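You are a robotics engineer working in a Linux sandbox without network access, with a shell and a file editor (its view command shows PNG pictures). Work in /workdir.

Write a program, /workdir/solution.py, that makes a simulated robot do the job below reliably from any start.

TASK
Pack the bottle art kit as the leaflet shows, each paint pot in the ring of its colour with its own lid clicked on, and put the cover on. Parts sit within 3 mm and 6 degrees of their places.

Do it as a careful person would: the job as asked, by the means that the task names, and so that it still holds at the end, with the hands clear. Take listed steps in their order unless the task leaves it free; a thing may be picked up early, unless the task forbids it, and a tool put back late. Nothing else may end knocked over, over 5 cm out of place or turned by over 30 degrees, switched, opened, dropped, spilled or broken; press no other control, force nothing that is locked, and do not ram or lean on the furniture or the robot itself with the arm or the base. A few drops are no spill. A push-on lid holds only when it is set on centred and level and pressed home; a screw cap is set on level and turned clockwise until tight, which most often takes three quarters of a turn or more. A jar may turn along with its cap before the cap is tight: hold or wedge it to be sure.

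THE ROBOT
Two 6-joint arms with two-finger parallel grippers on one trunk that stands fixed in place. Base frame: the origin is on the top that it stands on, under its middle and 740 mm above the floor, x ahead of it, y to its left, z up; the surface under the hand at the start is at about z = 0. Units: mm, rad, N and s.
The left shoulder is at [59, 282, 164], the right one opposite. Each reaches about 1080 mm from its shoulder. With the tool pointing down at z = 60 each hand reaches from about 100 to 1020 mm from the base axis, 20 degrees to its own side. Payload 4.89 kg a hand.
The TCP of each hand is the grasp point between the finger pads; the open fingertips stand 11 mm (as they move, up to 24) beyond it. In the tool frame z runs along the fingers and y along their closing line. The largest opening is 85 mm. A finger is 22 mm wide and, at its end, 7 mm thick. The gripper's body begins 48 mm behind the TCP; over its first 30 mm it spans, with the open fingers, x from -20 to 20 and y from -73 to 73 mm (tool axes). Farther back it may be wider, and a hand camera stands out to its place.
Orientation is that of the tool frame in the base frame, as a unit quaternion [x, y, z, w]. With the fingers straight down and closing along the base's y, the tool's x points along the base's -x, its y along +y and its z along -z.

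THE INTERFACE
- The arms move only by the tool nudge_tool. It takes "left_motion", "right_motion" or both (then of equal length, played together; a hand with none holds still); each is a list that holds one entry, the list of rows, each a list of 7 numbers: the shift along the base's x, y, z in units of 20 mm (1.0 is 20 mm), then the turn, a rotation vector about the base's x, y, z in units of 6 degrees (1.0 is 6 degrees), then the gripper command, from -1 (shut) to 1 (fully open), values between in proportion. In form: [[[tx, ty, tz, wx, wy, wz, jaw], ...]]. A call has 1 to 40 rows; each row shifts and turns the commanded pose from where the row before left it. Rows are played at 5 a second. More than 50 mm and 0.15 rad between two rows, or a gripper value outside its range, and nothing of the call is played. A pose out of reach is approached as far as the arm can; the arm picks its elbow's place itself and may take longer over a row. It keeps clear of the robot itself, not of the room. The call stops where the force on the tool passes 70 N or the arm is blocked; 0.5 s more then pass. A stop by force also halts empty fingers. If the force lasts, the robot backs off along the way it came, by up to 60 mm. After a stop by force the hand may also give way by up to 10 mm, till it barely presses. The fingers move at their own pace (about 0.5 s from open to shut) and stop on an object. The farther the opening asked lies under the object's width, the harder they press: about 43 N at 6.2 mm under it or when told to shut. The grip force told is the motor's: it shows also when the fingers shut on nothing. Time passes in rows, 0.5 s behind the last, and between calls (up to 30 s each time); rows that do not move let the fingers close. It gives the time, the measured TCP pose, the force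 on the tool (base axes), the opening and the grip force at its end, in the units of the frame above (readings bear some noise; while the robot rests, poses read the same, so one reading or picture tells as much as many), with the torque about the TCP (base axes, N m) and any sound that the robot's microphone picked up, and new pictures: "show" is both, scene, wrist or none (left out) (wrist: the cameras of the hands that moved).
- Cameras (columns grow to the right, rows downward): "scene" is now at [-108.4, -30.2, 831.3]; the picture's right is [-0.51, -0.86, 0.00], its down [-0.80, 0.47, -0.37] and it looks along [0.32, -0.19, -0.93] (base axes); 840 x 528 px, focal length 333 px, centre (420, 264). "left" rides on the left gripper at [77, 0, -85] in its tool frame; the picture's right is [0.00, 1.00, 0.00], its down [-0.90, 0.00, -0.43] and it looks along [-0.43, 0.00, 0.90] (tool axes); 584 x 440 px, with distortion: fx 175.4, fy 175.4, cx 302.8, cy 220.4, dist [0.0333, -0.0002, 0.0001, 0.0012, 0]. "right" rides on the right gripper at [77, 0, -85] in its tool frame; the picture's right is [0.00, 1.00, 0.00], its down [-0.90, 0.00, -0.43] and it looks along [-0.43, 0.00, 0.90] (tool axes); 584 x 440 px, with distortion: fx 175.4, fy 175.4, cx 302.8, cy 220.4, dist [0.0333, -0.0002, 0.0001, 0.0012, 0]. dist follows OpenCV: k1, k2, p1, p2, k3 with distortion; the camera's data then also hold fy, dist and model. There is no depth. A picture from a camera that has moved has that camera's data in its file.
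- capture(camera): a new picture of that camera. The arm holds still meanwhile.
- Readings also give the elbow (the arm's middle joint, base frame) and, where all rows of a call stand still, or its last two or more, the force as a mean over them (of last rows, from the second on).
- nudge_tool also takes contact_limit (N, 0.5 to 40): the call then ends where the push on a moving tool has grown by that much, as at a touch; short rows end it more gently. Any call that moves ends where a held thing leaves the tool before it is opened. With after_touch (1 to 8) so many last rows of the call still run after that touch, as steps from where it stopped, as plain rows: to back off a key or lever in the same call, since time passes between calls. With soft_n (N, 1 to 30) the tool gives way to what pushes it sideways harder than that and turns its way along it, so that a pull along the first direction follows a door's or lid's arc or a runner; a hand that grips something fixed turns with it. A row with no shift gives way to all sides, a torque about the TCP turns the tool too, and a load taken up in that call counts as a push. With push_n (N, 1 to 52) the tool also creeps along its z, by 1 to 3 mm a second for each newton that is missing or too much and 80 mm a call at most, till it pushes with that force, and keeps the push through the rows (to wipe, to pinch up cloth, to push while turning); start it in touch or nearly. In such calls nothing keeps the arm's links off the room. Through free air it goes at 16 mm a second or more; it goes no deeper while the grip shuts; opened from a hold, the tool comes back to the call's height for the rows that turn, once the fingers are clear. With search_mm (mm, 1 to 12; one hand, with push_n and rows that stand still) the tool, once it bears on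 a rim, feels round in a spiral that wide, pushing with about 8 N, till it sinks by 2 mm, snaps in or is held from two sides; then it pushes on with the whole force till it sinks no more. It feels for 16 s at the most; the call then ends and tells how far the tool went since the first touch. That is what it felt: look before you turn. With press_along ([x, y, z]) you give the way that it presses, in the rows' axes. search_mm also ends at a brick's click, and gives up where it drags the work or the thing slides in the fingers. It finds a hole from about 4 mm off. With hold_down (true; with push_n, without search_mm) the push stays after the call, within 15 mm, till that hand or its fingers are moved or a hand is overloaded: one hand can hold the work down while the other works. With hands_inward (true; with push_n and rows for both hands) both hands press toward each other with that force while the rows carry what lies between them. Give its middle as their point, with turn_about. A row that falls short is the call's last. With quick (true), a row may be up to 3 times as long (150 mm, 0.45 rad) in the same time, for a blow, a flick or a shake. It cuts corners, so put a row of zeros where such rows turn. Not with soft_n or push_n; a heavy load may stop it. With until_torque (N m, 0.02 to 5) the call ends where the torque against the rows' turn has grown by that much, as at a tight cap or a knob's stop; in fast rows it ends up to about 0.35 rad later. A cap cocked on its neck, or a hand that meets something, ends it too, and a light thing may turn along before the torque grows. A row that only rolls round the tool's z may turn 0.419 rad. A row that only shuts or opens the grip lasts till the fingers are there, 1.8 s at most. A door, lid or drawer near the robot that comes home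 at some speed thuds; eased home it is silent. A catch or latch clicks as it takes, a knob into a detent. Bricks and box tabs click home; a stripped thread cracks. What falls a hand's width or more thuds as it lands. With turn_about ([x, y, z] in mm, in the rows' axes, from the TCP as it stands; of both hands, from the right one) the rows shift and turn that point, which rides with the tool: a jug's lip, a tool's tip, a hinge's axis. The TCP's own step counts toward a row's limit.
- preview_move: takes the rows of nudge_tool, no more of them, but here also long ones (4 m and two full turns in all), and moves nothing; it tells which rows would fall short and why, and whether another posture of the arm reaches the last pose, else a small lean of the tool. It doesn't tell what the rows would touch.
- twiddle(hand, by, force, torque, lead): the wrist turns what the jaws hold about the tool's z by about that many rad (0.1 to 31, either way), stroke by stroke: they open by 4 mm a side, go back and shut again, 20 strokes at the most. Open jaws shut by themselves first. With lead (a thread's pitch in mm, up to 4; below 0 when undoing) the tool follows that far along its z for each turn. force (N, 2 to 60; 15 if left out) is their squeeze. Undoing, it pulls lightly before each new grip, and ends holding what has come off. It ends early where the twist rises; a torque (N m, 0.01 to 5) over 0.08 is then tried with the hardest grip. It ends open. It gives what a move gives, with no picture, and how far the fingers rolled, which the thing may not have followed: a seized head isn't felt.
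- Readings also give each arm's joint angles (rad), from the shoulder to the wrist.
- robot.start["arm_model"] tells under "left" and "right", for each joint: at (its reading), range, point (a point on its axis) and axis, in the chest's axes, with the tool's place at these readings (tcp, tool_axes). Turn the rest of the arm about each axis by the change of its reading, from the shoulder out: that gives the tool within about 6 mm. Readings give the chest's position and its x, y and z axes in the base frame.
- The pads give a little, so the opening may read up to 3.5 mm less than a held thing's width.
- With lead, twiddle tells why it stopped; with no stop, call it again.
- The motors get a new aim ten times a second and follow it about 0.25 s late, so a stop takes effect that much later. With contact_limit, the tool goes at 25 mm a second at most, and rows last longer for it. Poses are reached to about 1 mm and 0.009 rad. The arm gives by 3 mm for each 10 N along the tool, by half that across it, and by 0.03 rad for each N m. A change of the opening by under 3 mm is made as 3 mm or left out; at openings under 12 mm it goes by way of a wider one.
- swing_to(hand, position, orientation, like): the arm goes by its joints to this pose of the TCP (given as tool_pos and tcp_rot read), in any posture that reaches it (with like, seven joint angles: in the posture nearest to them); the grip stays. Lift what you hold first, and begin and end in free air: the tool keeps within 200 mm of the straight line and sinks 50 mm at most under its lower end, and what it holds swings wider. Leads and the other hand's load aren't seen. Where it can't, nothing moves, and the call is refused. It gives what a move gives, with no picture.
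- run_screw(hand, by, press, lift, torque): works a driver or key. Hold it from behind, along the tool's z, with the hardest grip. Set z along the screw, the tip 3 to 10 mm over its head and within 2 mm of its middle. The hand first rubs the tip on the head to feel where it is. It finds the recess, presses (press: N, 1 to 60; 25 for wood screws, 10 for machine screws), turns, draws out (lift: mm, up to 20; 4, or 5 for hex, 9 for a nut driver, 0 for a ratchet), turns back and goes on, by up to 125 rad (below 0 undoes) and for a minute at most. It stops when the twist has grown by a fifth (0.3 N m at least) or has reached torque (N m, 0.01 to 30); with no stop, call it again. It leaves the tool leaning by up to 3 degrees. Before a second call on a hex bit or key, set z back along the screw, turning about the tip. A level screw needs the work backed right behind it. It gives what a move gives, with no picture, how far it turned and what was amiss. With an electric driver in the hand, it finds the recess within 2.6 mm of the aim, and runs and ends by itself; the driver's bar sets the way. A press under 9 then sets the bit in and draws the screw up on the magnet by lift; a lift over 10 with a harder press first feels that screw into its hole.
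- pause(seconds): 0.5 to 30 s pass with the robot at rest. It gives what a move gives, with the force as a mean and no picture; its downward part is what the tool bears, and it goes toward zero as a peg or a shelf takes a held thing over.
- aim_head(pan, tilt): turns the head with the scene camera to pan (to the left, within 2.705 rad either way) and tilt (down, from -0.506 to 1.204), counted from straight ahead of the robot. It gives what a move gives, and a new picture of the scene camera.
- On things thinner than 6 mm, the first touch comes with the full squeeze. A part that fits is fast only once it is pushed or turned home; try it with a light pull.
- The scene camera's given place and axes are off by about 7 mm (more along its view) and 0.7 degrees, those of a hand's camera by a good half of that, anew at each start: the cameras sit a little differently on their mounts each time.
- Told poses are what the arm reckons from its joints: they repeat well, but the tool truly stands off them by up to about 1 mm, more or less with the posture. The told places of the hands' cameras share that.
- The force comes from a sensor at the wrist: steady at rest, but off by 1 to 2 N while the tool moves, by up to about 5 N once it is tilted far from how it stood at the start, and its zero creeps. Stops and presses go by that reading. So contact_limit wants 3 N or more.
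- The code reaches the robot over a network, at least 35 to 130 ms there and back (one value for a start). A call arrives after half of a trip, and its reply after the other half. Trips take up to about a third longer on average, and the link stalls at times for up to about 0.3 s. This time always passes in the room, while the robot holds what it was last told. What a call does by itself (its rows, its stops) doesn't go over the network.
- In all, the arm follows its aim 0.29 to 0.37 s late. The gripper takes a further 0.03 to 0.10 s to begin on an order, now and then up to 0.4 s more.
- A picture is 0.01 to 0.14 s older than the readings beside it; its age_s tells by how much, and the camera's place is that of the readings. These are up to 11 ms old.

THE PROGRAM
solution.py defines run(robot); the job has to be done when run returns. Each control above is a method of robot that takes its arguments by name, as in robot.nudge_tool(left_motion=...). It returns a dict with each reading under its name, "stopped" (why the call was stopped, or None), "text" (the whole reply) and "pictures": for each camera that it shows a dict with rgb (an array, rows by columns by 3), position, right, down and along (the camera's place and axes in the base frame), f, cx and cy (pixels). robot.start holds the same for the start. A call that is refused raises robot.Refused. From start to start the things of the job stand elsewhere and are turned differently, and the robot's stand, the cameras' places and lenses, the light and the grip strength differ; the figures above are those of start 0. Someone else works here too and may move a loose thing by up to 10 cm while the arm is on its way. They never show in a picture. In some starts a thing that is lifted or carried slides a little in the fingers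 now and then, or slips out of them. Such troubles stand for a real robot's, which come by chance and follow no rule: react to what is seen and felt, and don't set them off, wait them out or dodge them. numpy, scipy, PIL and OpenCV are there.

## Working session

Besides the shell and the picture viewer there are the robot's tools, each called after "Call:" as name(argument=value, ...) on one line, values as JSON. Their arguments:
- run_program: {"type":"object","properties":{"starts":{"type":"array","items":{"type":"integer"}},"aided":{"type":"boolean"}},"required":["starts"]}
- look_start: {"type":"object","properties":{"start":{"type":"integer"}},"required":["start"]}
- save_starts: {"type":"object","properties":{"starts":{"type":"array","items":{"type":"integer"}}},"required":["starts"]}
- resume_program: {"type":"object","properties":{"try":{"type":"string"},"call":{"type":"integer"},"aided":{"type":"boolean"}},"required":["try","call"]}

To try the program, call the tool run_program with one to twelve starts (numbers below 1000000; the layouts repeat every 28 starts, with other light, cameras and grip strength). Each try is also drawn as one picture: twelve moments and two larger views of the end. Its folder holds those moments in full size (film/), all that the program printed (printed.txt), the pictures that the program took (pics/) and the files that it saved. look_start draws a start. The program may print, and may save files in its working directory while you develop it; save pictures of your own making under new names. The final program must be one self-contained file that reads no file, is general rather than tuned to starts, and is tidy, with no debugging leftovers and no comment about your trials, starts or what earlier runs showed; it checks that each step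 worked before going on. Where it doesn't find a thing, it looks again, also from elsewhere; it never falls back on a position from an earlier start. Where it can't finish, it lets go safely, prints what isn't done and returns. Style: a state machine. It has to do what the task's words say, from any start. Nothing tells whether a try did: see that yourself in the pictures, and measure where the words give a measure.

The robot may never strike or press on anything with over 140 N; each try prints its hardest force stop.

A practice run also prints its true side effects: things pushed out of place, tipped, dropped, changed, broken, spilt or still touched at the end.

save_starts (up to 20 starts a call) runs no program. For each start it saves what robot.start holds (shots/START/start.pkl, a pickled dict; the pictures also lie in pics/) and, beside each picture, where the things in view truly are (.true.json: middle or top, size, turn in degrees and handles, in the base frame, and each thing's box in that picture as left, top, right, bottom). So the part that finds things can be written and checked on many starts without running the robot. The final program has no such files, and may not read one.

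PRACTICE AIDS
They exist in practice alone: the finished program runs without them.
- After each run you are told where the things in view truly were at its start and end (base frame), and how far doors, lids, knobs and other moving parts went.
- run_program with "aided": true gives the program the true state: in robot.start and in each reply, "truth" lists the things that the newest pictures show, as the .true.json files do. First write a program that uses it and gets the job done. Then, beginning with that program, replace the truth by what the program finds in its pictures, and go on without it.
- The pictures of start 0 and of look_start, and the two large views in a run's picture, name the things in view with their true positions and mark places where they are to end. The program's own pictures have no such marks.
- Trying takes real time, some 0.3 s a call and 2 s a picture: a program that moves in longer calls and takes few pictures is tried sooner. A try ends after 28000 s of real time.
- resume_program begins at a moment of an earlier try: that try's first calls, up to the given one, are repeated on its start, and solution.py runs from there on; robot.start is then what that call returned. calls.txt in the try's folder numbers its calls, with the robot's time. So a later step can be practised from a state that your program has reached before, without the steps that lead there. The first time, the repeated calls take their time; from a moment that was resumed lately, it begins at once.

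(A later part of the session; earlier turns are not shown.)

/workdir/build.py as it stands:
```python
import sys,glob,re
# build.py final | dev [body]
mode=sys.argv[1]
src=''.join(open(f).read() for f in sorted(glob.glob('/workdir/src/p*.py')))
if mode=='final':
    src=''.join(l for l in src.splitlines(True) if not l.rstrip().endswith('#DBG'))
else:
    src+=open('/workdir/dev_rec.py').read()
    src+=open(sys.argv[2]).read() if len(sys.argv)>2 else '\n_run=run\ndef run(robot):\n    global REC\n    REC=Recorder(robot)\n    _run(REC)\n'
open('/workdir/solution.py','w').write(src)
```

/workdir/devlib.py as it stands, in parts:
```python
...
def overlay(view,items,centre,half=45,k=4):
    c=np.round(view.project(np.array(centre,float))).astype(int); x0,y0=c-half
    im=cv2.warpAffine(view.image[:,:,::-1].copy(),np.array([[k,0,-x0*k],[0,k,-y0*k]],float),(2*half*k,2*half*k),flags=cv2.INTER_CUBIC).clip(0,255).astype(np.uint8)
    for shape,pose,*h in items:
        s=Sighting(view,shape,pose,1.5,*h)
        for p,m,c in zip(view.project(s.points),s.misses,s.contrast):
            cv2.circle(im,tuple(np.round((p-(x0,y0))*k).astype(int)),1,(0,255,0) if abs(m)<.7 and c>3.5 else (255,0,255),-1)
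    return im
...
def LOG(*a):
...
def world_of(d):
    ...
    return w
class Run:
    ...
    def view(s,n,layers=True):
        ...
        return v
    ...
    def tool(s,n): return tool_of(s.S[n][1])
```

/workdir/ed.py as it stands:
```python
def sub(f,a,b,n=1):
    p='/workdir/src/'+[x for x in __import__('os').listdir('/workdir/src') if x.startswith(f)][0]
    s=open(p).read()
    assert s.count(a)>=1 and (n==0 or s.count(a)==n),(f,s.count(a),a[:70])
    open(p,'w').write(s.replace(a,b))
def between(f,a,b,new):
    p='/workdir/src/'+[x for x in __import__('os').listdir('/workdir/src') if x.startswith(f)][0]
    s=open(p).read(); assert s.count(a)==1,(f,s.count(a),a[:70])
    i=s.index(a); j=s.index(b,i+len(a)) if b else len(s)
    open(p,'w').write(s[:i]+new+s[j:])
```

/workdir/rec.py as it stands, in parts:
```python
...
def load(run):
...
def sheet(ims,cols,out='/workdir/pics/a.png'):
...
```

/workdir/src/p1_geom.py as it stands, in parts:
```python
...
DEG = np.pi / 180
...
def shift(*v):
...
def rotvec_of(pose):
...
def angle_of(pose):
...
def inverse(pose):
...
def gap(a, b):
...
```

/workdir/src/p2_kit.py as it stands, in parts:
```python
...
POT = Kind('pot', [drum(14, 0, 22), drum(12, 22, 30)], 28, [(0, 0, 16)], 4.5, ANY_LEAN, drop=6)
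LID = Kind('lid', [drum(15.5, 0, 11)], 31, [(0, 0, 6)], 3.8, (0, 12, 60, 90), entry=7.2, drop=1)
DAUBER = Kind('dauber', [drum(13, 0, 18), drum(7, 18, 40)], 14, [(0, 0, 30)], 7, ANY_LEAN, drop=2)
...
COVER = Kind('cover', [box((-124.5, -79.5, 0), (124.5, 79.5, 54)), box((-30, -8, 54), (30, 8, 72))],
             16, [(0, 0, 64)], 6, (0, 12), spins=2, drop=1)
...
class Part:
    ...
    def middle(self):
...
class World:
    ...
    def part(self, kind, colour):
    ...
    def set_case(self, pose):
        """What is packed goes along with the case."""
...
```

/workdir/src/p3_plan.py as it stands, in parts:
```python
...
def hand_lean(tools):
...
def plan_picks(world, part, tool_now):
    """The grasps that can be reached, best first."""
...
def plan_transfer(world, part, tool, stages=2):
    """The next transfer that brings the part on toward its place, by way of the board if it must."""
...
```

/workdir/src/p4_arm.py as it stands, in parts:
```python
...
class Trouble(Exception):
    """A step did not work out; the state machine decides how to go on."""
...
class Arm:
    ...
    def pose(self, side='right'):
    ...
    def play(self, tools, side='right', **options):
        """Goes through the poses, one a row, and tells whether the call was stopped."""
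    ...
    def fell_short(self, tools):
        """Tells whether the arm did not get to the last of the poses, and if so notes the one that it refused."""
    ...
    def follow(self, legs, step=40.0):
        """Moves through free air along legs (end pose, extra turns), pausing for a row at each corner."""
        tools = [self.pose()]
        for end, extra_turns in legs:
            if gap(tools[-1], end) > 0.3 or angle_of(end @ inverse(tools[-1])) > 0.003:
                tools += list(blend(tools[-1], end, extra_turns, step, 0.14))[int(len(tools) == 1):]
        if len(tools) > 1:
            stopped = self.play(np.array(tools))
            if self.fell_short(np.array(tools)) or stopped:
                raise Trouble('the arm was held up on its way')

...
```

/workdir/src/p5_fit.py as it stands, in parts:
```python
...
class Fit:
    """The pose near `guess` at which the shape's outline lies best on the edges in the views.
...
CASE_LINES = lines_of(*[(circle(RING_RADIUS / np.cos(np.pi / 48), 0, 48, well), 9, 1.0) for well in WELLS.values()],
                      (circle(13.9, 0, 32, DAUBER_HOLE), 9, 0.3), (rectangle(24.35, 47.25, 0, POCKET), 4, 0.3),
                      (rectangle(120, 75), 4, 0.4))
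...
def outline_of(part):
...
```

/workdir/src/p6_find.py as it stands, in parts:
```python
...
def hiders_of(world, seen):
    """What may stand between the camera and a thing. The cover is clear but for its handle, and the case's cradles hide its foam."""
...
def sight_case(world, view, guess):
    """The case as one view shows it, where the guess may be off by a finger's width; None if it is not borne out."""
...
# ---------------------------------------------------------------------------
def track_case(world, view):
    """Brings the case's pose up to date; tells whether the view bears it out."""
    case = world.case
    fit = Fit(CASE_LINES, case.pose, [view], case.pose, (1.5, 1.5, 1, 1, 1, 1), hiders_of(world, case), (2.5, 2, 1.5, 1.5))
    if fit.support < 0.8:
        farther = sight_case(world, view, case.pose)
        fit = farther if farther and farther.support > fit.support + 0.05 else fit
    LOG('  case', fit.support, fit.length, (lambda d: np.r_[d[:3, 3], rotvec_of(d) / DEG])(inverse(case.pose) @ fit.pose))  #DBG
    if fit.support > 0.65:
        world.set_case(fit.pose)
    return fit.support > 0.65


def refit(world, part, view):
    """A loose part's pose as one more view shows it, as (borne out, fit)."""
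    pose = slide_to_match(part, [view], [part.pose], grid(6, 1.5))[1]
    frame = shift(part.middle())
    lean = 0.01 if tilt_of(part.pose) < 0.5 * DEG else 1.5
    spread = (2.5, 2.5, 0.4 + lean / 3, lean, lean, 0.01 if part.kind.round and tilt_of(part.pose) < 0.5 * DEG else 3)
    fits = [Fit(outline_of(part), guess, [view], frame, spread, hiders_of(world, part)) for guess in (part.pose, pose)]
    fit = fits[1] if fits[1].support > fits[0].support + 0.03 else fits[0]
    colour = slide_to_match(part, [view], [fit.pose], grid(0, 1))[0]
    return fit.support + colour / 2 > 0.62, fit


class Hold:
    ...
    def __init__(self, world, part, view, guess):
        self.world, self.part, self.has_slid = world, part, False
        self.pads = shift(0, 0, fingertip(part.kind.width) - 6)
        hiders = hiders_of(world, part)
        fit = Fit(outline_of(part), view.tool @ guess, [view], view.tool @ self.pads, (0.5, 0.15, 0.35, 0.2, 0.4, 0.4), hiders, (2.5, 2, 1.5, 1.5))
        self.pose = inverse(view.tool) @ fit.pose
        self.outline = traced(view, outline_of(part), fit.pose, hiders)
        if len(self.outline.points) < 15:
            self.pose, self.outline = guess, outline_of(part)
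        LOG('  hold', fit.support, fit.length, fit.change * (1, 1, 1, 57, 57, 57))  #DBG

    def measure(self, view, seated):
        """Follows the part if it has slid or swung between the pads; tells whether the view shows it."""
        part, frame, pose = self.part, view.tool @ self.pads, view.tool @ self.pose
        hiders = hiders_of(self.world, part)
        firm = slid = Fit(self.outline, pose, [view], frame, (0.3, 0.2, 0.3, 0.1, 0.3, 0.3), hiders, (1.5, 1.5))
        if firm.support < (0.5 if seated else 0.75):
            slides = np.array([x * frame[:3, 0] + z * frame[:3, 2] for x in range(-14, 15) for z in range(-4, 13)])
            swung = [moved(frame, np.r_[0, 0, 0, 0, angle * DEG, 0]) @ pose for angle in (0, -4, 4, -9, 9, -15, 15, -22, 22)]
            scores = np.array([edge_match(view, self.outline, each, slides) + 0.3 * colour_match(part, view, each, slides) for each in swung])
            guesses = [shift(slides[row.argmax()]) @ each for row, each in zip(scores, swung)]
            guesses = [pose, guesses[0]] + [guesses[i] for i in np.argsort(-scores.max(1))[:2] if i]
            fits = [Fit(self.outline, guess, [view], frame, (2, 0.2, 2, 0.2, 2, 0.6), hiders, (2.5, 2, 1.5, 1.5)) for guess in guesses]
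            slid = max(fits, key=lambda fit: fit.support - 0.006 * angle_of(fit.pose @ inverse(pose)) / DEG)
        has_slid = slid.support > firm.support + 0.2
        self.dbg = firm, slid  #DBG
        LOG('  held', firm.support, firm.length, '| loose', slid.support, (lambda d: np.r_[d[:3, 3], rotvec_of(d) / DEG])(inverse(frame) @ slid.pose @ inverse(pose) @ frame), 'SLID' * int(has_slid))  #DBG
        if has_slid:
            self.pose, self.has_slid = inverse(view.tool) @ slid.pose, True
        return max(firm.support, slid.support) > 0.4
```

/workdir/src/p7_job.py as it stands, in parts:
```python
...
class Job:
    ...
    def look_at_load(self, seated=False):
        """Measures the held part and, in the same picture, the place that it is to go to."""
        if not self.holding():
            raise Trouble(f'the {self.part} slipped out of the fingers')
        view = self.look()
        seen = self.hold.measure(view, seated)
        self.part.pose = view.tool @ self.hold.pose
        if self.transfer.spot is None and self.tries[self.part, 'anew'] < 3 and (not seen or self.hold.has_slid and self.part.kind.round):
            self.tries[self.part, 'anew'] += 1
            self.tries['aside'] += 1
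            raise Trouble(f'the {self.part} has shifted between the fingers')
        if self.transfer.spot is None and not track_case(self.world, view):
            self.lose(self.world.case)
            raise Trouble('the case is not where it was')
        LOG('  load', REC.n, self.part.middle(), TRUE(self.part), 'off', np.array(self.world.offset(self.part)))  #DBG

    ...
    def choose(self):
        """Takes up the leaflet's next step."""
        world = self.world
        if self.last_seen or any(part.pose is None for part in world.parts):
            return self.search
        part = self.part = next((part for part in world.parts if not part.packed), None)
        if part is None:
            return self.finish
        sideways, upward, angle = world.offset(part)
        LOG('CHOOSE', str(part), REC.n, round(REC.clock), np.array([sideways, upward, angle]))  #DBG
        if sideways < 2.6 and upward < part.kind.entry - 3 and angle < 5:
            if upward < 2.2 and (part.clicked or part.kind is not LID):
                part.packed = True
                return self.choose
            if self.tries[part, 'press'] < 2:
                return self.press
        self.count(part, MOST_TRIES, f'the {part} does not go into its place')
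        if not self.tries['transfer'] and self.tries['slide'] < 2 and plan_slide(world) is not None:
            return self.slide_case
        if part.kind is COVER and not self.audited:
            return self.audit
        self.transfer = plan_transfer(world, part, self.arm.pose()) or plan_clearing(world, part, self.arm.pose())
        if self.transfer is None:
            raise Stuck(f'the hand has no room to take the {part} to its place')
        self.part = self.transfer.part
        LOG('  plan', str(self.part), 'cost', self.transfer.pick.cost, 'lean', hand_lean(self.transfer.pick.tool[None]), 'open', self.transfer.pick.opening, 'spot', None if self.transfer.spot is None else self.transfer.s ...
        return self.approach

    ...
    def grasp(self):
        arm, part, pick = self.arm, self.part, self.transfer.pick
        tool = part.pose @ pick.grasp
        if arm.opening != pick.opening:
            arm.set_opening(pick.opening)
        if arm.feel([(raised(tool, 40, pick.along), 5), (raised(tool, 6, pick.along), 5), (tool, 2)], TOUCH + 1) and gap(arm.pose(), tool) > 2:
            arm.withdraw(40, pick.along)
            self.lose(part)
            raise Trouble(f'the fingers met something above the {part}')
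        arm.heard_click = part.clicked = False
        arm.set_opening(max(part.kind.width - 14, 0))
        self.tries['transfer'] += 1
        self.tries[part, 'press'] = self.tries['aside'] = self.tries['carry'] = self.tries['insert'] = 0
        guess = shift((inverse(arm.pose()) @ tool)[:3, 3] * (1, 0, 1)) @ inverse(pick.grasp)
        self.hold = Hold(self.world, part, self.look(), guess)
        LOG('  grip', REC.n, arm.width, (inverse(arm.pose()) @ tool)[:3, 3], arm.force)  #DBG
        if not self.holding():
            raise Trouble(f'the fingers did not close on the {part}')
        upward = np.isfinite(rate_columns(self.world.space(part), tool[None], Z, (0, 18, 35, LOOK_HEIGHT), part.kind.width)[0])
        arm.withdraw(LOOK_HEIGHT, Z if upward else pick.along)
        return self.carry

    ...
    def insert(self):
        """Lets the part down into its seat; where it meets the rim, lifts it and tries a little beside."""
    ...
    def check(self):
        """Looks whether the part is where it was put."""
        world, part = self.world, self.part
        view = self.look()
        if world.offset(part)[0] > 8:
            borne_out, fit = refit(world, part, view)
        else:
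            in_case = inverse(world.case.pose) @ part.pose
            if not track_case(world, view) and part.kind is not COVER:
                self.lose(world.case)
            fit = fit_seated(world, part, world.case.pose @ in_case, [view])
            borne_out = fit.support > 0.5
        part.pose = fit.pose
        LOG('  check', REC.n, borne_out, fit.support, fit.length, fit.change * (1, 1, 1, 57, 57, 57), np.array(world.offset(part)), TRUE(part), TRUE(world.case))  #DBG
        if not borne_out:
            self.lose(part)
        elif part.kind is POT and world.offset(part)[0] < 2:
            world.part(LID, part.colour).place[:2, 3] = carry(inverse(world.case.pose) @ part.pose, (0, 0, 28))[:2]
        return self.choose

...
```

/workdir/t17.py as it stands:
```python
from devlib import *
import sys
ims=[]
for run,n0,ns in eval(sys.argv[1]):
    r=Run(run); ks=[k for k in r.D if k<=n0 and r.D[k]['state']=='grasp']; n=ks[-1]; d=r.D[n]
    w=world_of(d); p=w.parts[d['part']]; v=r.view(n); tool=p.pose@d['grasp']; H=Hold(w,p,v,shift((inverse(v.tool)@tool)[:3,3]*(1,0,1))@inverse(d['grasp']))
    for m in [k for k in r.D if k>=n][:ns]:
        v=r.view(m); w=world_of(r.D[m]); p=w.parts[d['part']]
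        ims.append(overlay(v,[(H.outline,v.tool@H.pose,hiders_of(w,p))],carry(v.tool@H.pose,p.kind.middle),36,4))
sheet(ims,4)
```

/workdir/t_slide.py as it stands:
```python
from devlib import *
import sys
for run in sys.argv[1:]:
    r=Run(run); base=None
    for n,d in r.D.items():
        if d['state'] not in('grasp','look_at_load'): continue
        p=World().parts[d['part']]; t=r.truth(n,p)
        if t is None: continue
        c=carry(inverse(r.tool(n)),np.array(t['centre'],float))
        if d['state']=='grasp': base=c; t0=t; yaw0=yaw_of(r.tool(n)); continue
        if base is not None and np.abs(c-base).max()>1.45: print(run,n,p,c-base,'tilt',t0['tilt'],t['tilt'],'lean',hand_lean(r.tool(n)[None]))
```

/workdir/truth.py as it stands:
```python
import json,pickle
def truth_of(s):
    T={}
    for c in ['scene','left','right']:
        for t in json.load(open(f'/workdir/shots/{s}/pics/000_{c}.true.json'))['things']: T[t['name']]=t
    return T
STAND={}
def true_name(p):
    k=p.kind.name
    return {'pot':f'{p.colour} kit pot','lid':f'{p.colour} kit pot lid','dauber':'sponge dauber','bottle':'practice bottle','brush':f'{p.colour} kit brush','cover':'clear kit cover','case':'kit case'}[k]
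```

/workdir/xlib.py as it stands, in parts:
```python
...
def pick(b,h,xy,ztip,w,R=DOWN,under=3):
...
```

View /workdir/runs/019_start11/film.png

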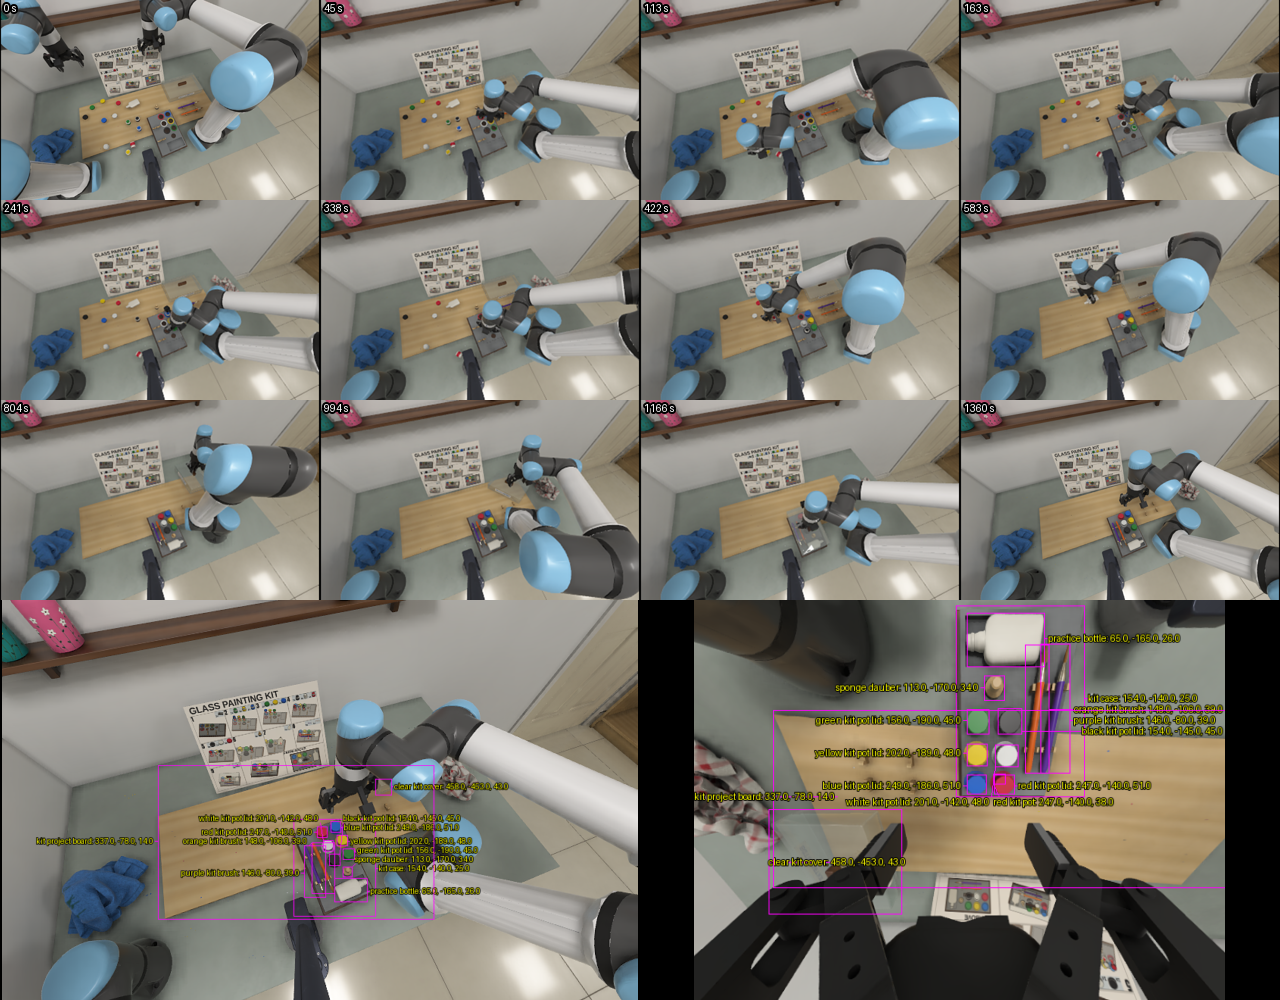

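```bash
cd /workdir && sed -n '398,432p' runs/019_start11/log.txt | cut -c1-200; grep -n "black lid\|white lid" runs/019_start1/log.txt | head; sed -n '66,82p' runs/019_start1/log.txt | cut -c1-200; cat > t18.py <<'E'
from devlib import *
import sys
ims=[]
for run,n,who,half,k in eval(sys.argv[1]):
    r=Run(run); n=max(m for m in r.D if m<=n); d=r.D[n]; w=world_of(d); v=r.view(n,False)
    if who=='case':
        p=w.case
        if d['held'] is not None: w.parts[d['part']].pose=v.tool@d['held']
        ims.append(overlay(v,[(CASE_LINES,p.pose,hiders_of(w,p))],p.pose[:3,3],half,k))
    else:
        p=[q for q in w.parts if str(q)==who][0]
        if p.pose is None: p=[q for q in world_of(r.D[max(r.D)]).parts if str(q)==who][0]
        ims.append(overlay(v,[(outline_of(p),p.pose,hiders_of(w,p))],p.middle(),half,k))
sheet(ims,int(sys.argv[2]))
E
python3 t18.py "[('019_start11',400,'case',170,2),('019_start11',425,'case',170,2)]" 2
```

```text
CHOOSE black lid 392 659 [0.41, -0.77, 0.18]
CHOOSE white lid 392 659 [0.45, -0.18, 0.13]
CHOOSE red lid 392 659 [0.71, -1.17, 0.19]
CHOOSE sponge dauber 392 659 [0.15, 0.66, 0.03]
CHOOSE white bottle 392 659 [0.78, 1.04, 1.17]
CHOOSE purple brush 392 659 [0.25, -1.02, 0.28]
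CHOOSE orange brush 392 659 [0.4, -0.43, 0.88]
CHOOSE clear cover 392 659 [342.53, -24.55, 87.76]
  plan clear cover cost 0.06 lean [0.0] open 34 spot None
  look 394 True 0.87 105.08 [-0.3, -0.5, 0.4] [417.09, -358.35, 45.82] T[417, -358, 45] y-90 t0
  hold 0.74 66.87 [-0.33, 0.09, -0.16, 0.08, 0.1, -0.06]
  grip 397 15.9 [0.55, 0.41, 0.14] [-0.9, -0.1, 0.4]
  held 0.84 69.31 | loose 0.84 [-0.03, 0.01, 0.0, 0.0, 0.02, 0.01] 
  case 0.62 262.44 [0.23, 0.1, -0.12, -0.53, 0.07, 0.18]
LOST kit case
SETBACK 400 the case is not where it was
  held 0.89 69.31 | loose 0.89 [0.03, 0.0, -0.01, 0.01, 0.05, -0.09] 
  load 403 [459.62, -440.66, 85.07] T[460, -441, 84] y-178 t0 off [431.03, 12.88, 3.7]
  call 404 [459.5, -441.5, 92.2] F [-0.6, -1.3, -2.0] w 15.9 stopped in row 17 (right hand): the force on the tool changed by as much as was asked; the []
  check 407 True 0.74 102.67 [2.88, -2.5, -0.03, 0.0, 0.0, -0.06] [433.03, -27.32, 3.72] T[461, -443, 43] y-178 t3 T[154, -140, 25] y-177 t4
  case 0.93 216.91 [0.21, 0.24, -0.5, 0.32, 0.34, 0.11]
CHOOSE clear cover 415 697 [432.95, -30.37, 4.07]
  plan clear cover cost 0.2 lean [0.0] open 34 spot None
  look 417 True 0.74 104.86 [0.05, -0.2, -0.11] [461.56, -444.15, 44.79] T[461, -443, 43] y-178 t3
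  hold 0.61 72.36 [-0.24, 0.05, 0.21, -0.01, -0.07, 0.03]
  grip 420 16.5 [-0.24, -0.46, 0.17] [0.5, -0.9, -0.1]
  held 0.94 50.25 | loose 0.94 [0.01, 0.04, -0.03, 0.0, 0.02, 0.08] 
  case 0.66 262.54 [0.11, -0.15, 0.04, -0.72, -0.23, 0.12]
  load 423 [148.73, -139.81, 93.56] T[149, -141, 92] y3 t6 off [0.97, 39.74, 0.73]
  held 0.96 50.25 | loose 0.96 [0.02, 0.03, -0.02, 0.01, 0.02, 0.08] 
  case 0.6 258.16 [-0.14, 0.06, -0.13, 0.45, -0.07, -0.08]
LOST kit case
SETBACK 425 the case is not where it was
  held 0.36 50.24 | loose 0.91 [-0.58, 0.07, 6.23, -0.0, -1.03, 0.11] SLID
  load 428 [458.28, -450.68, 78.35] T[457, -451, 78] y-177 t2 off [436.89, 8.48, 3.07]
8:found black lid 0.91 0.95 [510.99, 201.95, 12.73] tilt 35.63 False 
10:found white lid 0.88 0.89 [363.71, 99.36, 14.0] tilt 0.0 False 
223:CHOOSE black lid 231 383 [412.11, -33.62, 35.55]
224:STUCK 231 the hand has no room to take the black lid to its place
  INSERT yellow pot 0 drop 1.59 force [0.0, -0.4, 0.0] [0.38, 1.12, 0.18]
  case 0.96 380.58 [0.07, -0.27, -0.47, -0.19, 0.12, 0.04]
  check 90 True 0.92 76.82 [0.23, -0.21, -0.74, 0.3, 0.12, 0.0] [0.31, -0.74, 0.32] T[212, 17, 38] y56 t7 T[165, -32, 26] y-89 t7
CHOOSE yellow pot 90 164 [0.31, -0.74, 0.32]
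CHOOSE blue pot 90 164 [196.61, -19.54, 6.52]
  plan blue pot cost 0.03 lean [0.0] open 46 spot None
  look 92 True 0.84 96.25 [-0.08, 0.1, -0.02] [259.03, 255.03, 24.0] T[259, 256, 24] y55 t0
  hold 0.8 84.5 [-0.11, 0.01, 0.07, 0.01, -0.15, -0.0]
  grip 95 27.5 [-0.03, 0.43, -0.42] [-0.1, -0.7, 0.3]
  call 97 [231.1, 155.5, 99.0] F [0.2, -0.4, 0.4] w 14.5 stopped in row 6 (right hand): the held thing left the tool; the commanded pose is now the []
  SHORT 97 160.08 [226.6, 139.88, 98.7] [61.81, 20.6, 103.76, 124.14, 93.88, 15.99]
SETBACK 97 the arm was held up on its way
LOST blue pot
found blue pot 0.67 0.86 [243.04, 194.47, 24.29] tilt 0.0 False T[243, 196, 24] y79 t0
CHOOSE blue pot 106 185 [134.12, -17.42, 6.52]
  plan blue pot cost 0.01 lean [0.0] open 46 spot None
  look 108 True 0.9 96.55 [-0.15, 0.22, 0.04] [242.88, 194.7, 24.33] T[243, 196, 24] y79 t0
```

View /workdir/pics/a.png

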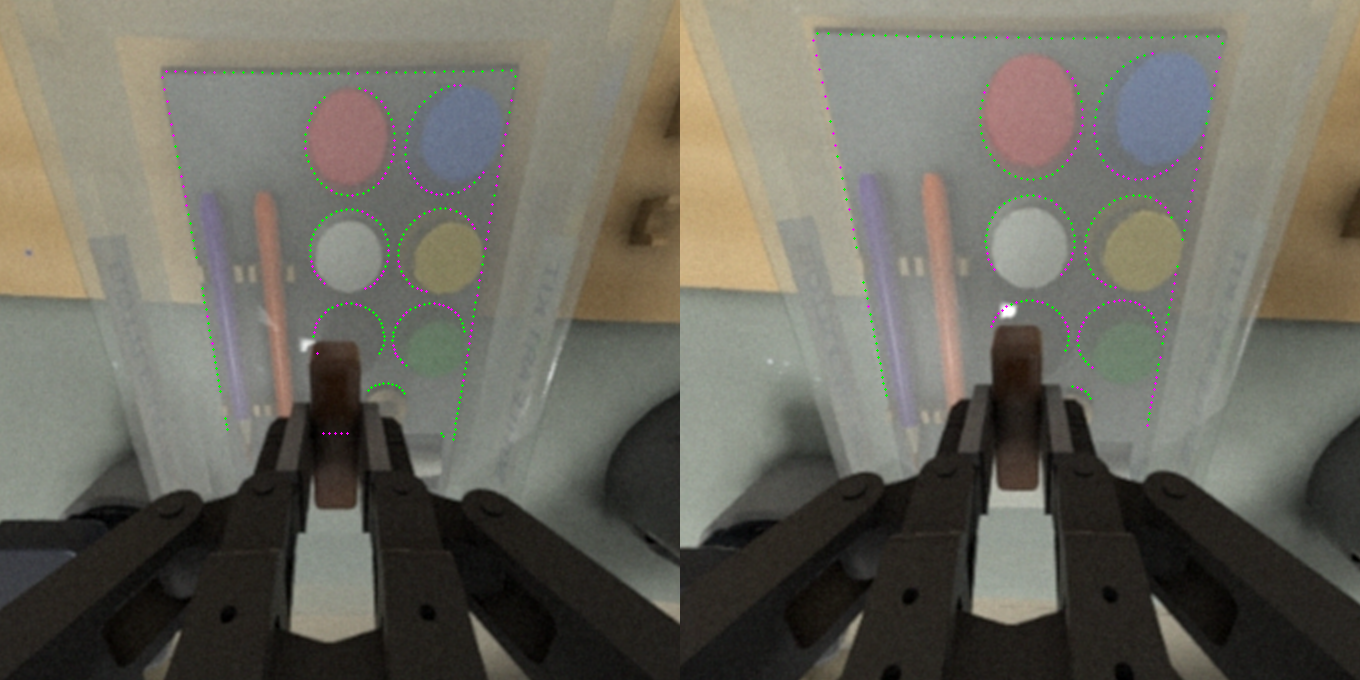

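```bash
cd /workdir && grep -B3 -H "SETBACK" runs/019_start{4,6,20}/log.txt | cut -c10-190; grep -B3 -H "SETBACK.*shifted" runs/019_start11/log.txt | cut -c10-190;  python3 t_slide.py 019_start1 019_start4 019_start6 019_start11 | head -20; python3 t17.py "[('019_start11',102,3),('019_start11',116,2),('019_start11',281,3),('019_start1',69,2),('019_start6',[k for k in Run('019_start6').D if 'white pot'==str(World().parts[Run('019_start6').D[k]['part'] or 0]) and Run('019_start6').D[k]['state']=='grasp'][0],2)]"
```

```text
start4/log.txt-  case 1.0 366.79 [-0.11, 0.43, -0.15, -0.07, 0.15, 0.03]
start4/log.txt-  load 72 [312.85, -130.03, 72.94] T[312, -130, 73] y78 t0 off [0.6, 40.01, 0.21]
start4/log.txt-  held 0.69 83.3 | loose 0.9 [0.13, 0.09, 1.1, 0.02, 1.57, 0.04] SLID
start4/log.txt:SETBACK 74 the yellow pot has shifted between the fingers

start4/log.txt-  hold 0.91 98.57 [0.09, 0.07, -0.08, 0.0, 0.01, 0.24]
start4/log.txt-  grip 331 9.9 [0.15, -0.47, -0.47] [-0.2, -1.0, 0.7]
start4/log.txt-  held 0.67 114.55 | loose 0.87 [0.24, -0.13, 2.06, -0.02, -7.51, -0.33] SLID
start4/log.txt:SETBACK 334 the orange brush has shifted between the fingers

start6/log.txt-  hold 0.79 36.4 [-0.12, 0.01, -0.2, -0.01, 0.09, 0.0]
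start6/log.txt-  grip 166 27.6 [0.65, -0.11, -0.36] [-0.5, 0.1, 0.0]
start6/log.txt-  held 0.62 39.09 | loose 0.87 [0.35, -0.02, 1.13, -0.01, -0.27, -0.0] SLID
start6/log.txt:SETBACK 169 the white pot has shifted between the fingers

start20/log.txt-  look 149 True 0.84 96.28 [-0.01, 0.24, -0.04] [285.45, 88.34, 24.46] T[286, 88, 24] y-44 t0
start20/log.txt-  hold 0.14 36.75 [0.0, -0.01, -0.01, 0.0, 0.03, 0.0]
start20/log.txt-  grip 152 13.6 [-0.61, -0.51, -0.29] [0.3, 0.1, 0.3]
start20/log.txt:SETBACK 152 the fingers did not close on the black pot
start11/log.txt-  hold 0.89 42.08 [-0.15, 0.01, -0.0, 0.0, 0.0, 0.0]
start11/log.txt-  grip 99 31.3 [0.75, -0.07, -0.7] [0.3, -0.7, 0.5]
start11/log.txt-  held 0.6 46.89 | loose 0.92 [0.58, 0.04, 0.93, -0.0, -0.22, 0.0] SLID
start11/log.txt:SETBACK 102 the green lid has shifted between the fingers

start11/log.txt-  hold 0.94 44.72 [-0.21, 0.05, 0.0, -0.01, 0.02, 0.0]
start11/log.txt-  grip 113 31.3 [0.5, -0.37, -0.74] [0.2, -0.5, 0.0]
start11/log.txt-  held 0.27 50.5 | loose 0.89 [-1.68, -0.05, -0.8, 0.01, -0.73, 0.03] SLID
start11/log.txt:SETBACK 116 the green lid has shifted between the fingers

start11/log.txt-  hold 0.93 42.08 [-0.09, 0.05, -0.1, -0.01, -0.06, -0.0]
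start11/log.txt-  grip 278 31.3 [-0.23, -0.07, 0.01] [0.2, -1.0, 0.1]
start11/log.txt-  held 0.64 47.37 | loose 0.96 [0.65, -0.02, 0.56, 0.0, -0.03, 0.0] SLID
start11/log.txt:SETBACK 281 the white lid has shifted between the fingers
019_start1 131 green lid [2.03 0.31 0.92] tilt 1 8 lean [6.95]
019_start1 133 green lid [ 1.69 -0.04  0.68] tilt 1 8 lean [6.87]
019_start1 135 green lid [1.99 0.3  0.61] tilt 1 4 lean [2.8]
019_start1 137 green lid [1.5 0.2 0.5] tilt 1 7 lean [6.46]
019_start1 155 yellow lid [-1.6   0.76  0.2 ] tilt 0 0 lean [0.23]
019_start1 157 yellow lid [-1.59  0.76 -0.3 ] tilt 0 0 lean [0.23]
019_start1 194 black pot [ 1.78 -0.21  0.  ] tilt 0 1 lean [0.51]
019_start1 196 black pot [ 1.95 -0.41 -0.7 ] tilt 0 0 lean [0.47]
019_start1 198 black pot [2.19 0.39 0.1 ] tilt 0 0 lean [0.41]
019_start1 211 white pot [-0.11 -1.81 -0.1 ] tilt 0 0 lean [0.16]
019_start1 213 white pot [-0.31 -1.92  0.3 ] tilt 0 0 lean [0.16]
019_start11 104 green lid [ 0.63 -0.45  4.31] tilt 0 1 lean [0.41]
019_start11 116 green lid [-0.35  0.82 -2.44] tilt 0 5 lean [3.53]
019_start11 118 green lid [-0.36  0.02 -4.09] tilt 0 3 lean [0.94]
019_start11 428 clear cover [-0.49 -1.12  5.  ] tilt 3 2 lean [0.49]
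019_start11 430 clear cover [-0.45 -0.56  5.11] tilt 3 3 lean [1.2]
019_start11 453 clear cover [ 0.63 -1.55  7.  ] tilt 3 2 lean [0.41]
019_start11 455 clear cover [-0.27 -1.52  7.1 ] tilt 3 3 lean [0.7]
019_start11 501 clear cover [-0.61 -0.42  7.9 ] tilt 3 2 lean [0.36]
019_start11 503 clear cover [-0.52 -0.21  8.1 ] tilt 3 2 lean [0.36]
```

View /workdir/pics/a.png

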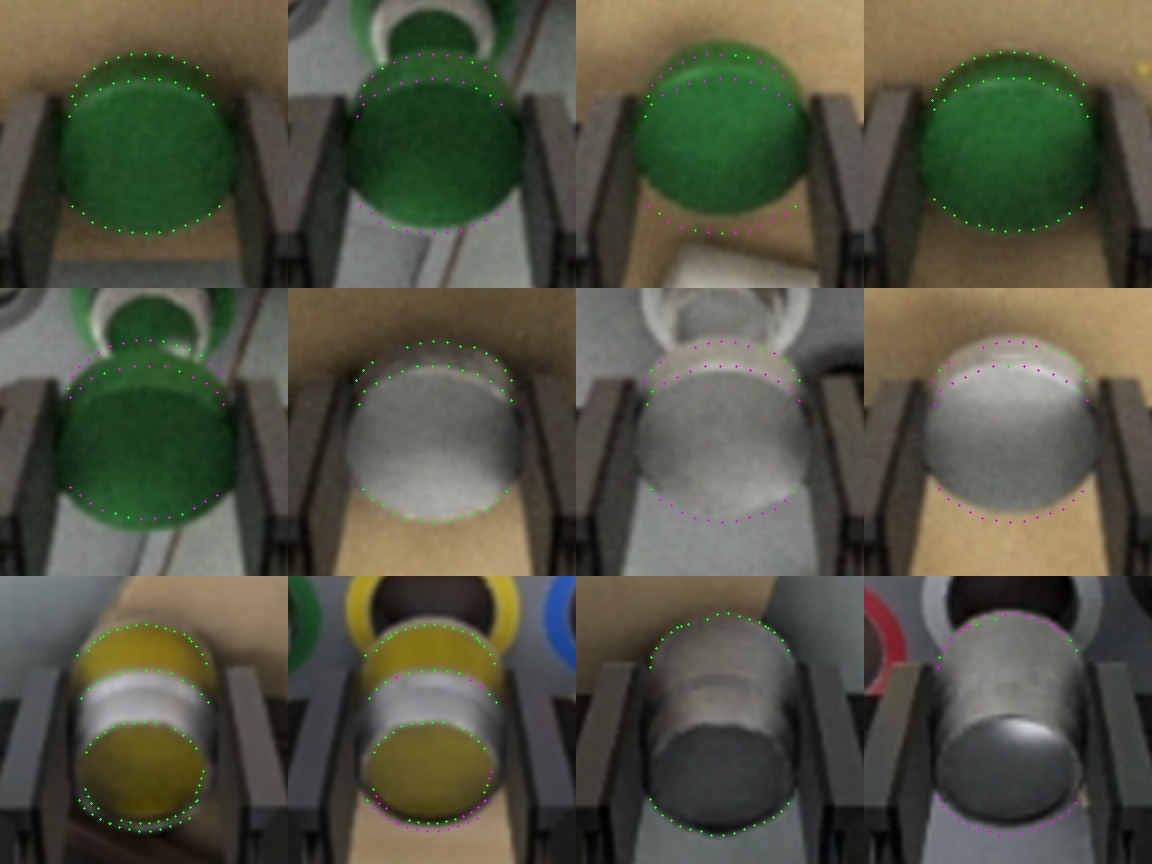

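```bash
cd /workdir && python3 - <<'E'
from ed import *
sub('p6','for z in range(-4, 13)])','for z in range(-8, 13)])')
sub('p6','''        if has_slid:
            self.pose, self.has_slid = inverse(view.tool) @ slid.pose, True
''','''        if has_slid:
            self.pose = inverse(view.tool) @ slid.pose
''')
sub('p6','''        self.world, self.part, self.has_slid = world, part, False
''','''        self.world, self.part = world, part
''')
sub('p6','''        LOG('  hold', fit.support''','''        self.first_pose = self.pose
        LOG('  hold', fit.support''')
sub('p6','''    def measure(self, view, seated):''','''    def has_slid(self):
        change = inverse(self.pads) @ self.pose @ inverse(self.first_pose) @ self.pads
        return np.linalg.norm(change[:3, 3]) > 1.6 or angle_of(change) > 5 * DEG

    def measure(self, view, seated):''')
sub('p6','''        has_slid = slid.support > firm.support + 0.2
''','')
sub('p6',"'SLID' * int(has_slid))","'SLID' * int(slid.support > firm.support + 0.2))")
sub('p6','        if has_slid:\n','        if slid.support > firm.support + 0.2:\n')
sub('p7','self.hold.has_slid and','self.hold.has_slid() and')
sub('p4','''            stopped = self.play(np.array(tools))
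            if self.fell_short(np.array(tools)) or stopped:
''','''            if self.play(np.array(tools)) and 'left the tool' in self.reading['stopped']:
                raise Trouble('the load has moved in the fingers')
            if self.fell_short(np.array(tools)):
''')
sub('p2','3.8, (0, 12, 60, 90)','3.8, (0, 12, 24, 36, 48, 60, 90)')
between('p6','def track_case(world, view):','def refit(','''def track_case(world, view, covered=False):
    """Brings the case's pose up to date; tells whether the view bears it out. Through the cover its edges are faint."""
    case, least = world.case, 0.42 if covered else 0.65
    fit = Fit(CASE_LINES, case.pose, [view], case.pose, (1.5, 1.5, 1, 1, 1, 1), hiders_of(world, case), (2.5, 2, 1.5, 1.5))
    if fit.support < least + 0.15:
        farther = sight_case(world, view, case.pose)
        fit = farther if farther and farther.support > fit.support + 0.05 else fit
    LOG('  case', fit.support, fit.length, (lambda d: np.r_[d[:3, 3], rotvec_of(d) / DEG])(inverse(case.pose) @ fit.pose))  #DBG
    if fit.support > least:
        world.set_case(fit.pose)
    return fit.support > least


''')
sub('p7','if self.transfer.spot is None and not track_case(self.world, view):','if self.transfer.spot is None and not track_case(self.world, view, self.part.kind is COVER):')
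sub('p7','if not track_case(world, view) and part.kind is not COVER:','if not track_case(world, view, part.kind is COVER) and part.kind is not COVER:')
E
cat > t19.py <<'E'
from devlib import *
import t_plan
for run in ('019_start11','019_start0','019_start2','019_start4','019_start6','019_start20'):
    r=Run(run); ns=[n for n,d in r.D.items() if d['part']==16 and d['state']=='look_at_load'][:1]
    for n in ns:
        d=r.D[n]; v=r.view(n); out=[]
        for off in [(0,0),(3,0),(0,3),(6,0),(0,6),(0,12),(12,0),(30,0),(47,0),(0,46),(0,25),(60,40)]:
            w=world_of(d); w.parts[16].pose=v.tool@d['held']; c0=w.case.pose; w.set_case(c0@shift(*off,0))
            f=Fit(CASE_LINES, w.case.pose, [v], w.case.pose, (1.5, 1.5, 1, 1, 1, 1), hiders_of(w, w.case), (2.5, 2, 1.5, 1.5)); out.append('%.2f/%.1f'%(f.support,gap(f.pose,c0)))
        print(run,n,*out)
r=Run('019_start1'); w=world_of(r.D[max(r.D)]); tool=r.tool(max(r.D))
p=w.part(LID,'black'); print(p.pose[:3,2:].T, w.board[:3,3]); T=plan_transfer(w,p,tool); print(T and (T.pick.cost,hand_lean(T.pick.tool[None]),T.spot))
w=t_plan.world_of(19); p=w.part(LID,'blue'); print(p.pose[:3,2:].T,w.board[:3,3], len(plan_picks(w,p,tool)))
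E
python3 t19.py; python3 - <<'E'
import sys; sys.path.insert(0,'/workdir')
import glob; print(glob.glob('/workdir/shots/19/*'),glob.glob('/workdir/shots/19/pics/*'))
E
```

```text
019_start11 400 0.62/0.3 0.45/2.0 0.41/2.5 0.36/6.3 0.36/6.2 0.35/11.7 0.29/12.3 0.32/30.4 0.52/47.2 0.39/45.6 0.29/24.4 0.29/72.3
019_start0 326 0.81/0.4 0.84/0.5 0.78/0.4 0.38/5.8 0.35/5.6 0.19/11.8 0.26/11.9 0.15/30.1 0.72/47.4 0.49/45.9 0.08/25.3 0.20/71.7
019_start2 291 1.00/0.4 0.52/2.9 0.97/3.5 0.66/6.0 0.97/5.8 0.89/11.8 0.51/11.8 0.24/30.5 0.16/46.8 0.65/45.9 0.83/25.0 0.13/72.3
019_start4 367 0.83/0.8 0.35/4.0 0.56/1.0 0.43/5.5 0.45/6.0 0.35/11.1 0.33/11.5 0.30/30.4 0.68/46.3 0.52/46.0 0.28/24.3 0.28/71.6
019_start6 308 1.00/0.1 0.79/3.0 0.25/3.0 0.87/6.3 0.00/6.0 0.00/12.0 0.82/12.4 0.73/29.9 0.48/47.0 0.00/46.0 0.00/25.0 0.00/72.1
019_start20 363 0.69/0.6 0.67/0.7 0.33/2.3 0.28/6.8 0.27/5.6 0.21/12.1 0.25/12.6 0.23/30.0 0.52/47.4 0.32/45.0 0.17/23.8 0.18/72.3
[[  0.58   0.01   0.81]
 [507.79 201.89   8.26]] [512.52 -87.29  -0.  ]
(np.float64(6.1238345037618505), array([11.64]), None)
[[  0.    0.    1. ]
 [523.  125.   -0.5]] [ 510. -133.    0.] 0
['/workdir/shots/19/start.pkl', '/workdir/shots/19/pics'] ['/workdir/shots/19/pics/000_scene.png', '/workdir/shots/19/pics/000_left.json', '/workdir/shots/19/pics/000_left.png', '/workdir/shots/19/pics/000_scene.json', '/workdir/shots/19/pics/000_scene.true.json', '/workdir/shots/19/pics/000_right.true.json', '/workdir/shots/19/pics/000_right.png', '/workdir/shots/19/pics/000_left.true.json', '/workdir/shots/19/pics/000_right.json']
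```

```bash
cd /workdir && python3 - <<'E'
from ed import *
sub('p6','0.42 if covered','0.5 if covered')
sub('p7','if part.kind is COVER and not self.audited:','if part.kind is COVER and not self.audited and sideways > 200:')
sub('p7','''        arm.heard_click = part.clicked = False
''','''        arm.heard_click = part.clicked = self.audited = False
''')
E
python3 build.py dev && python3 -c "import solution"
```

```text
(no output)
```

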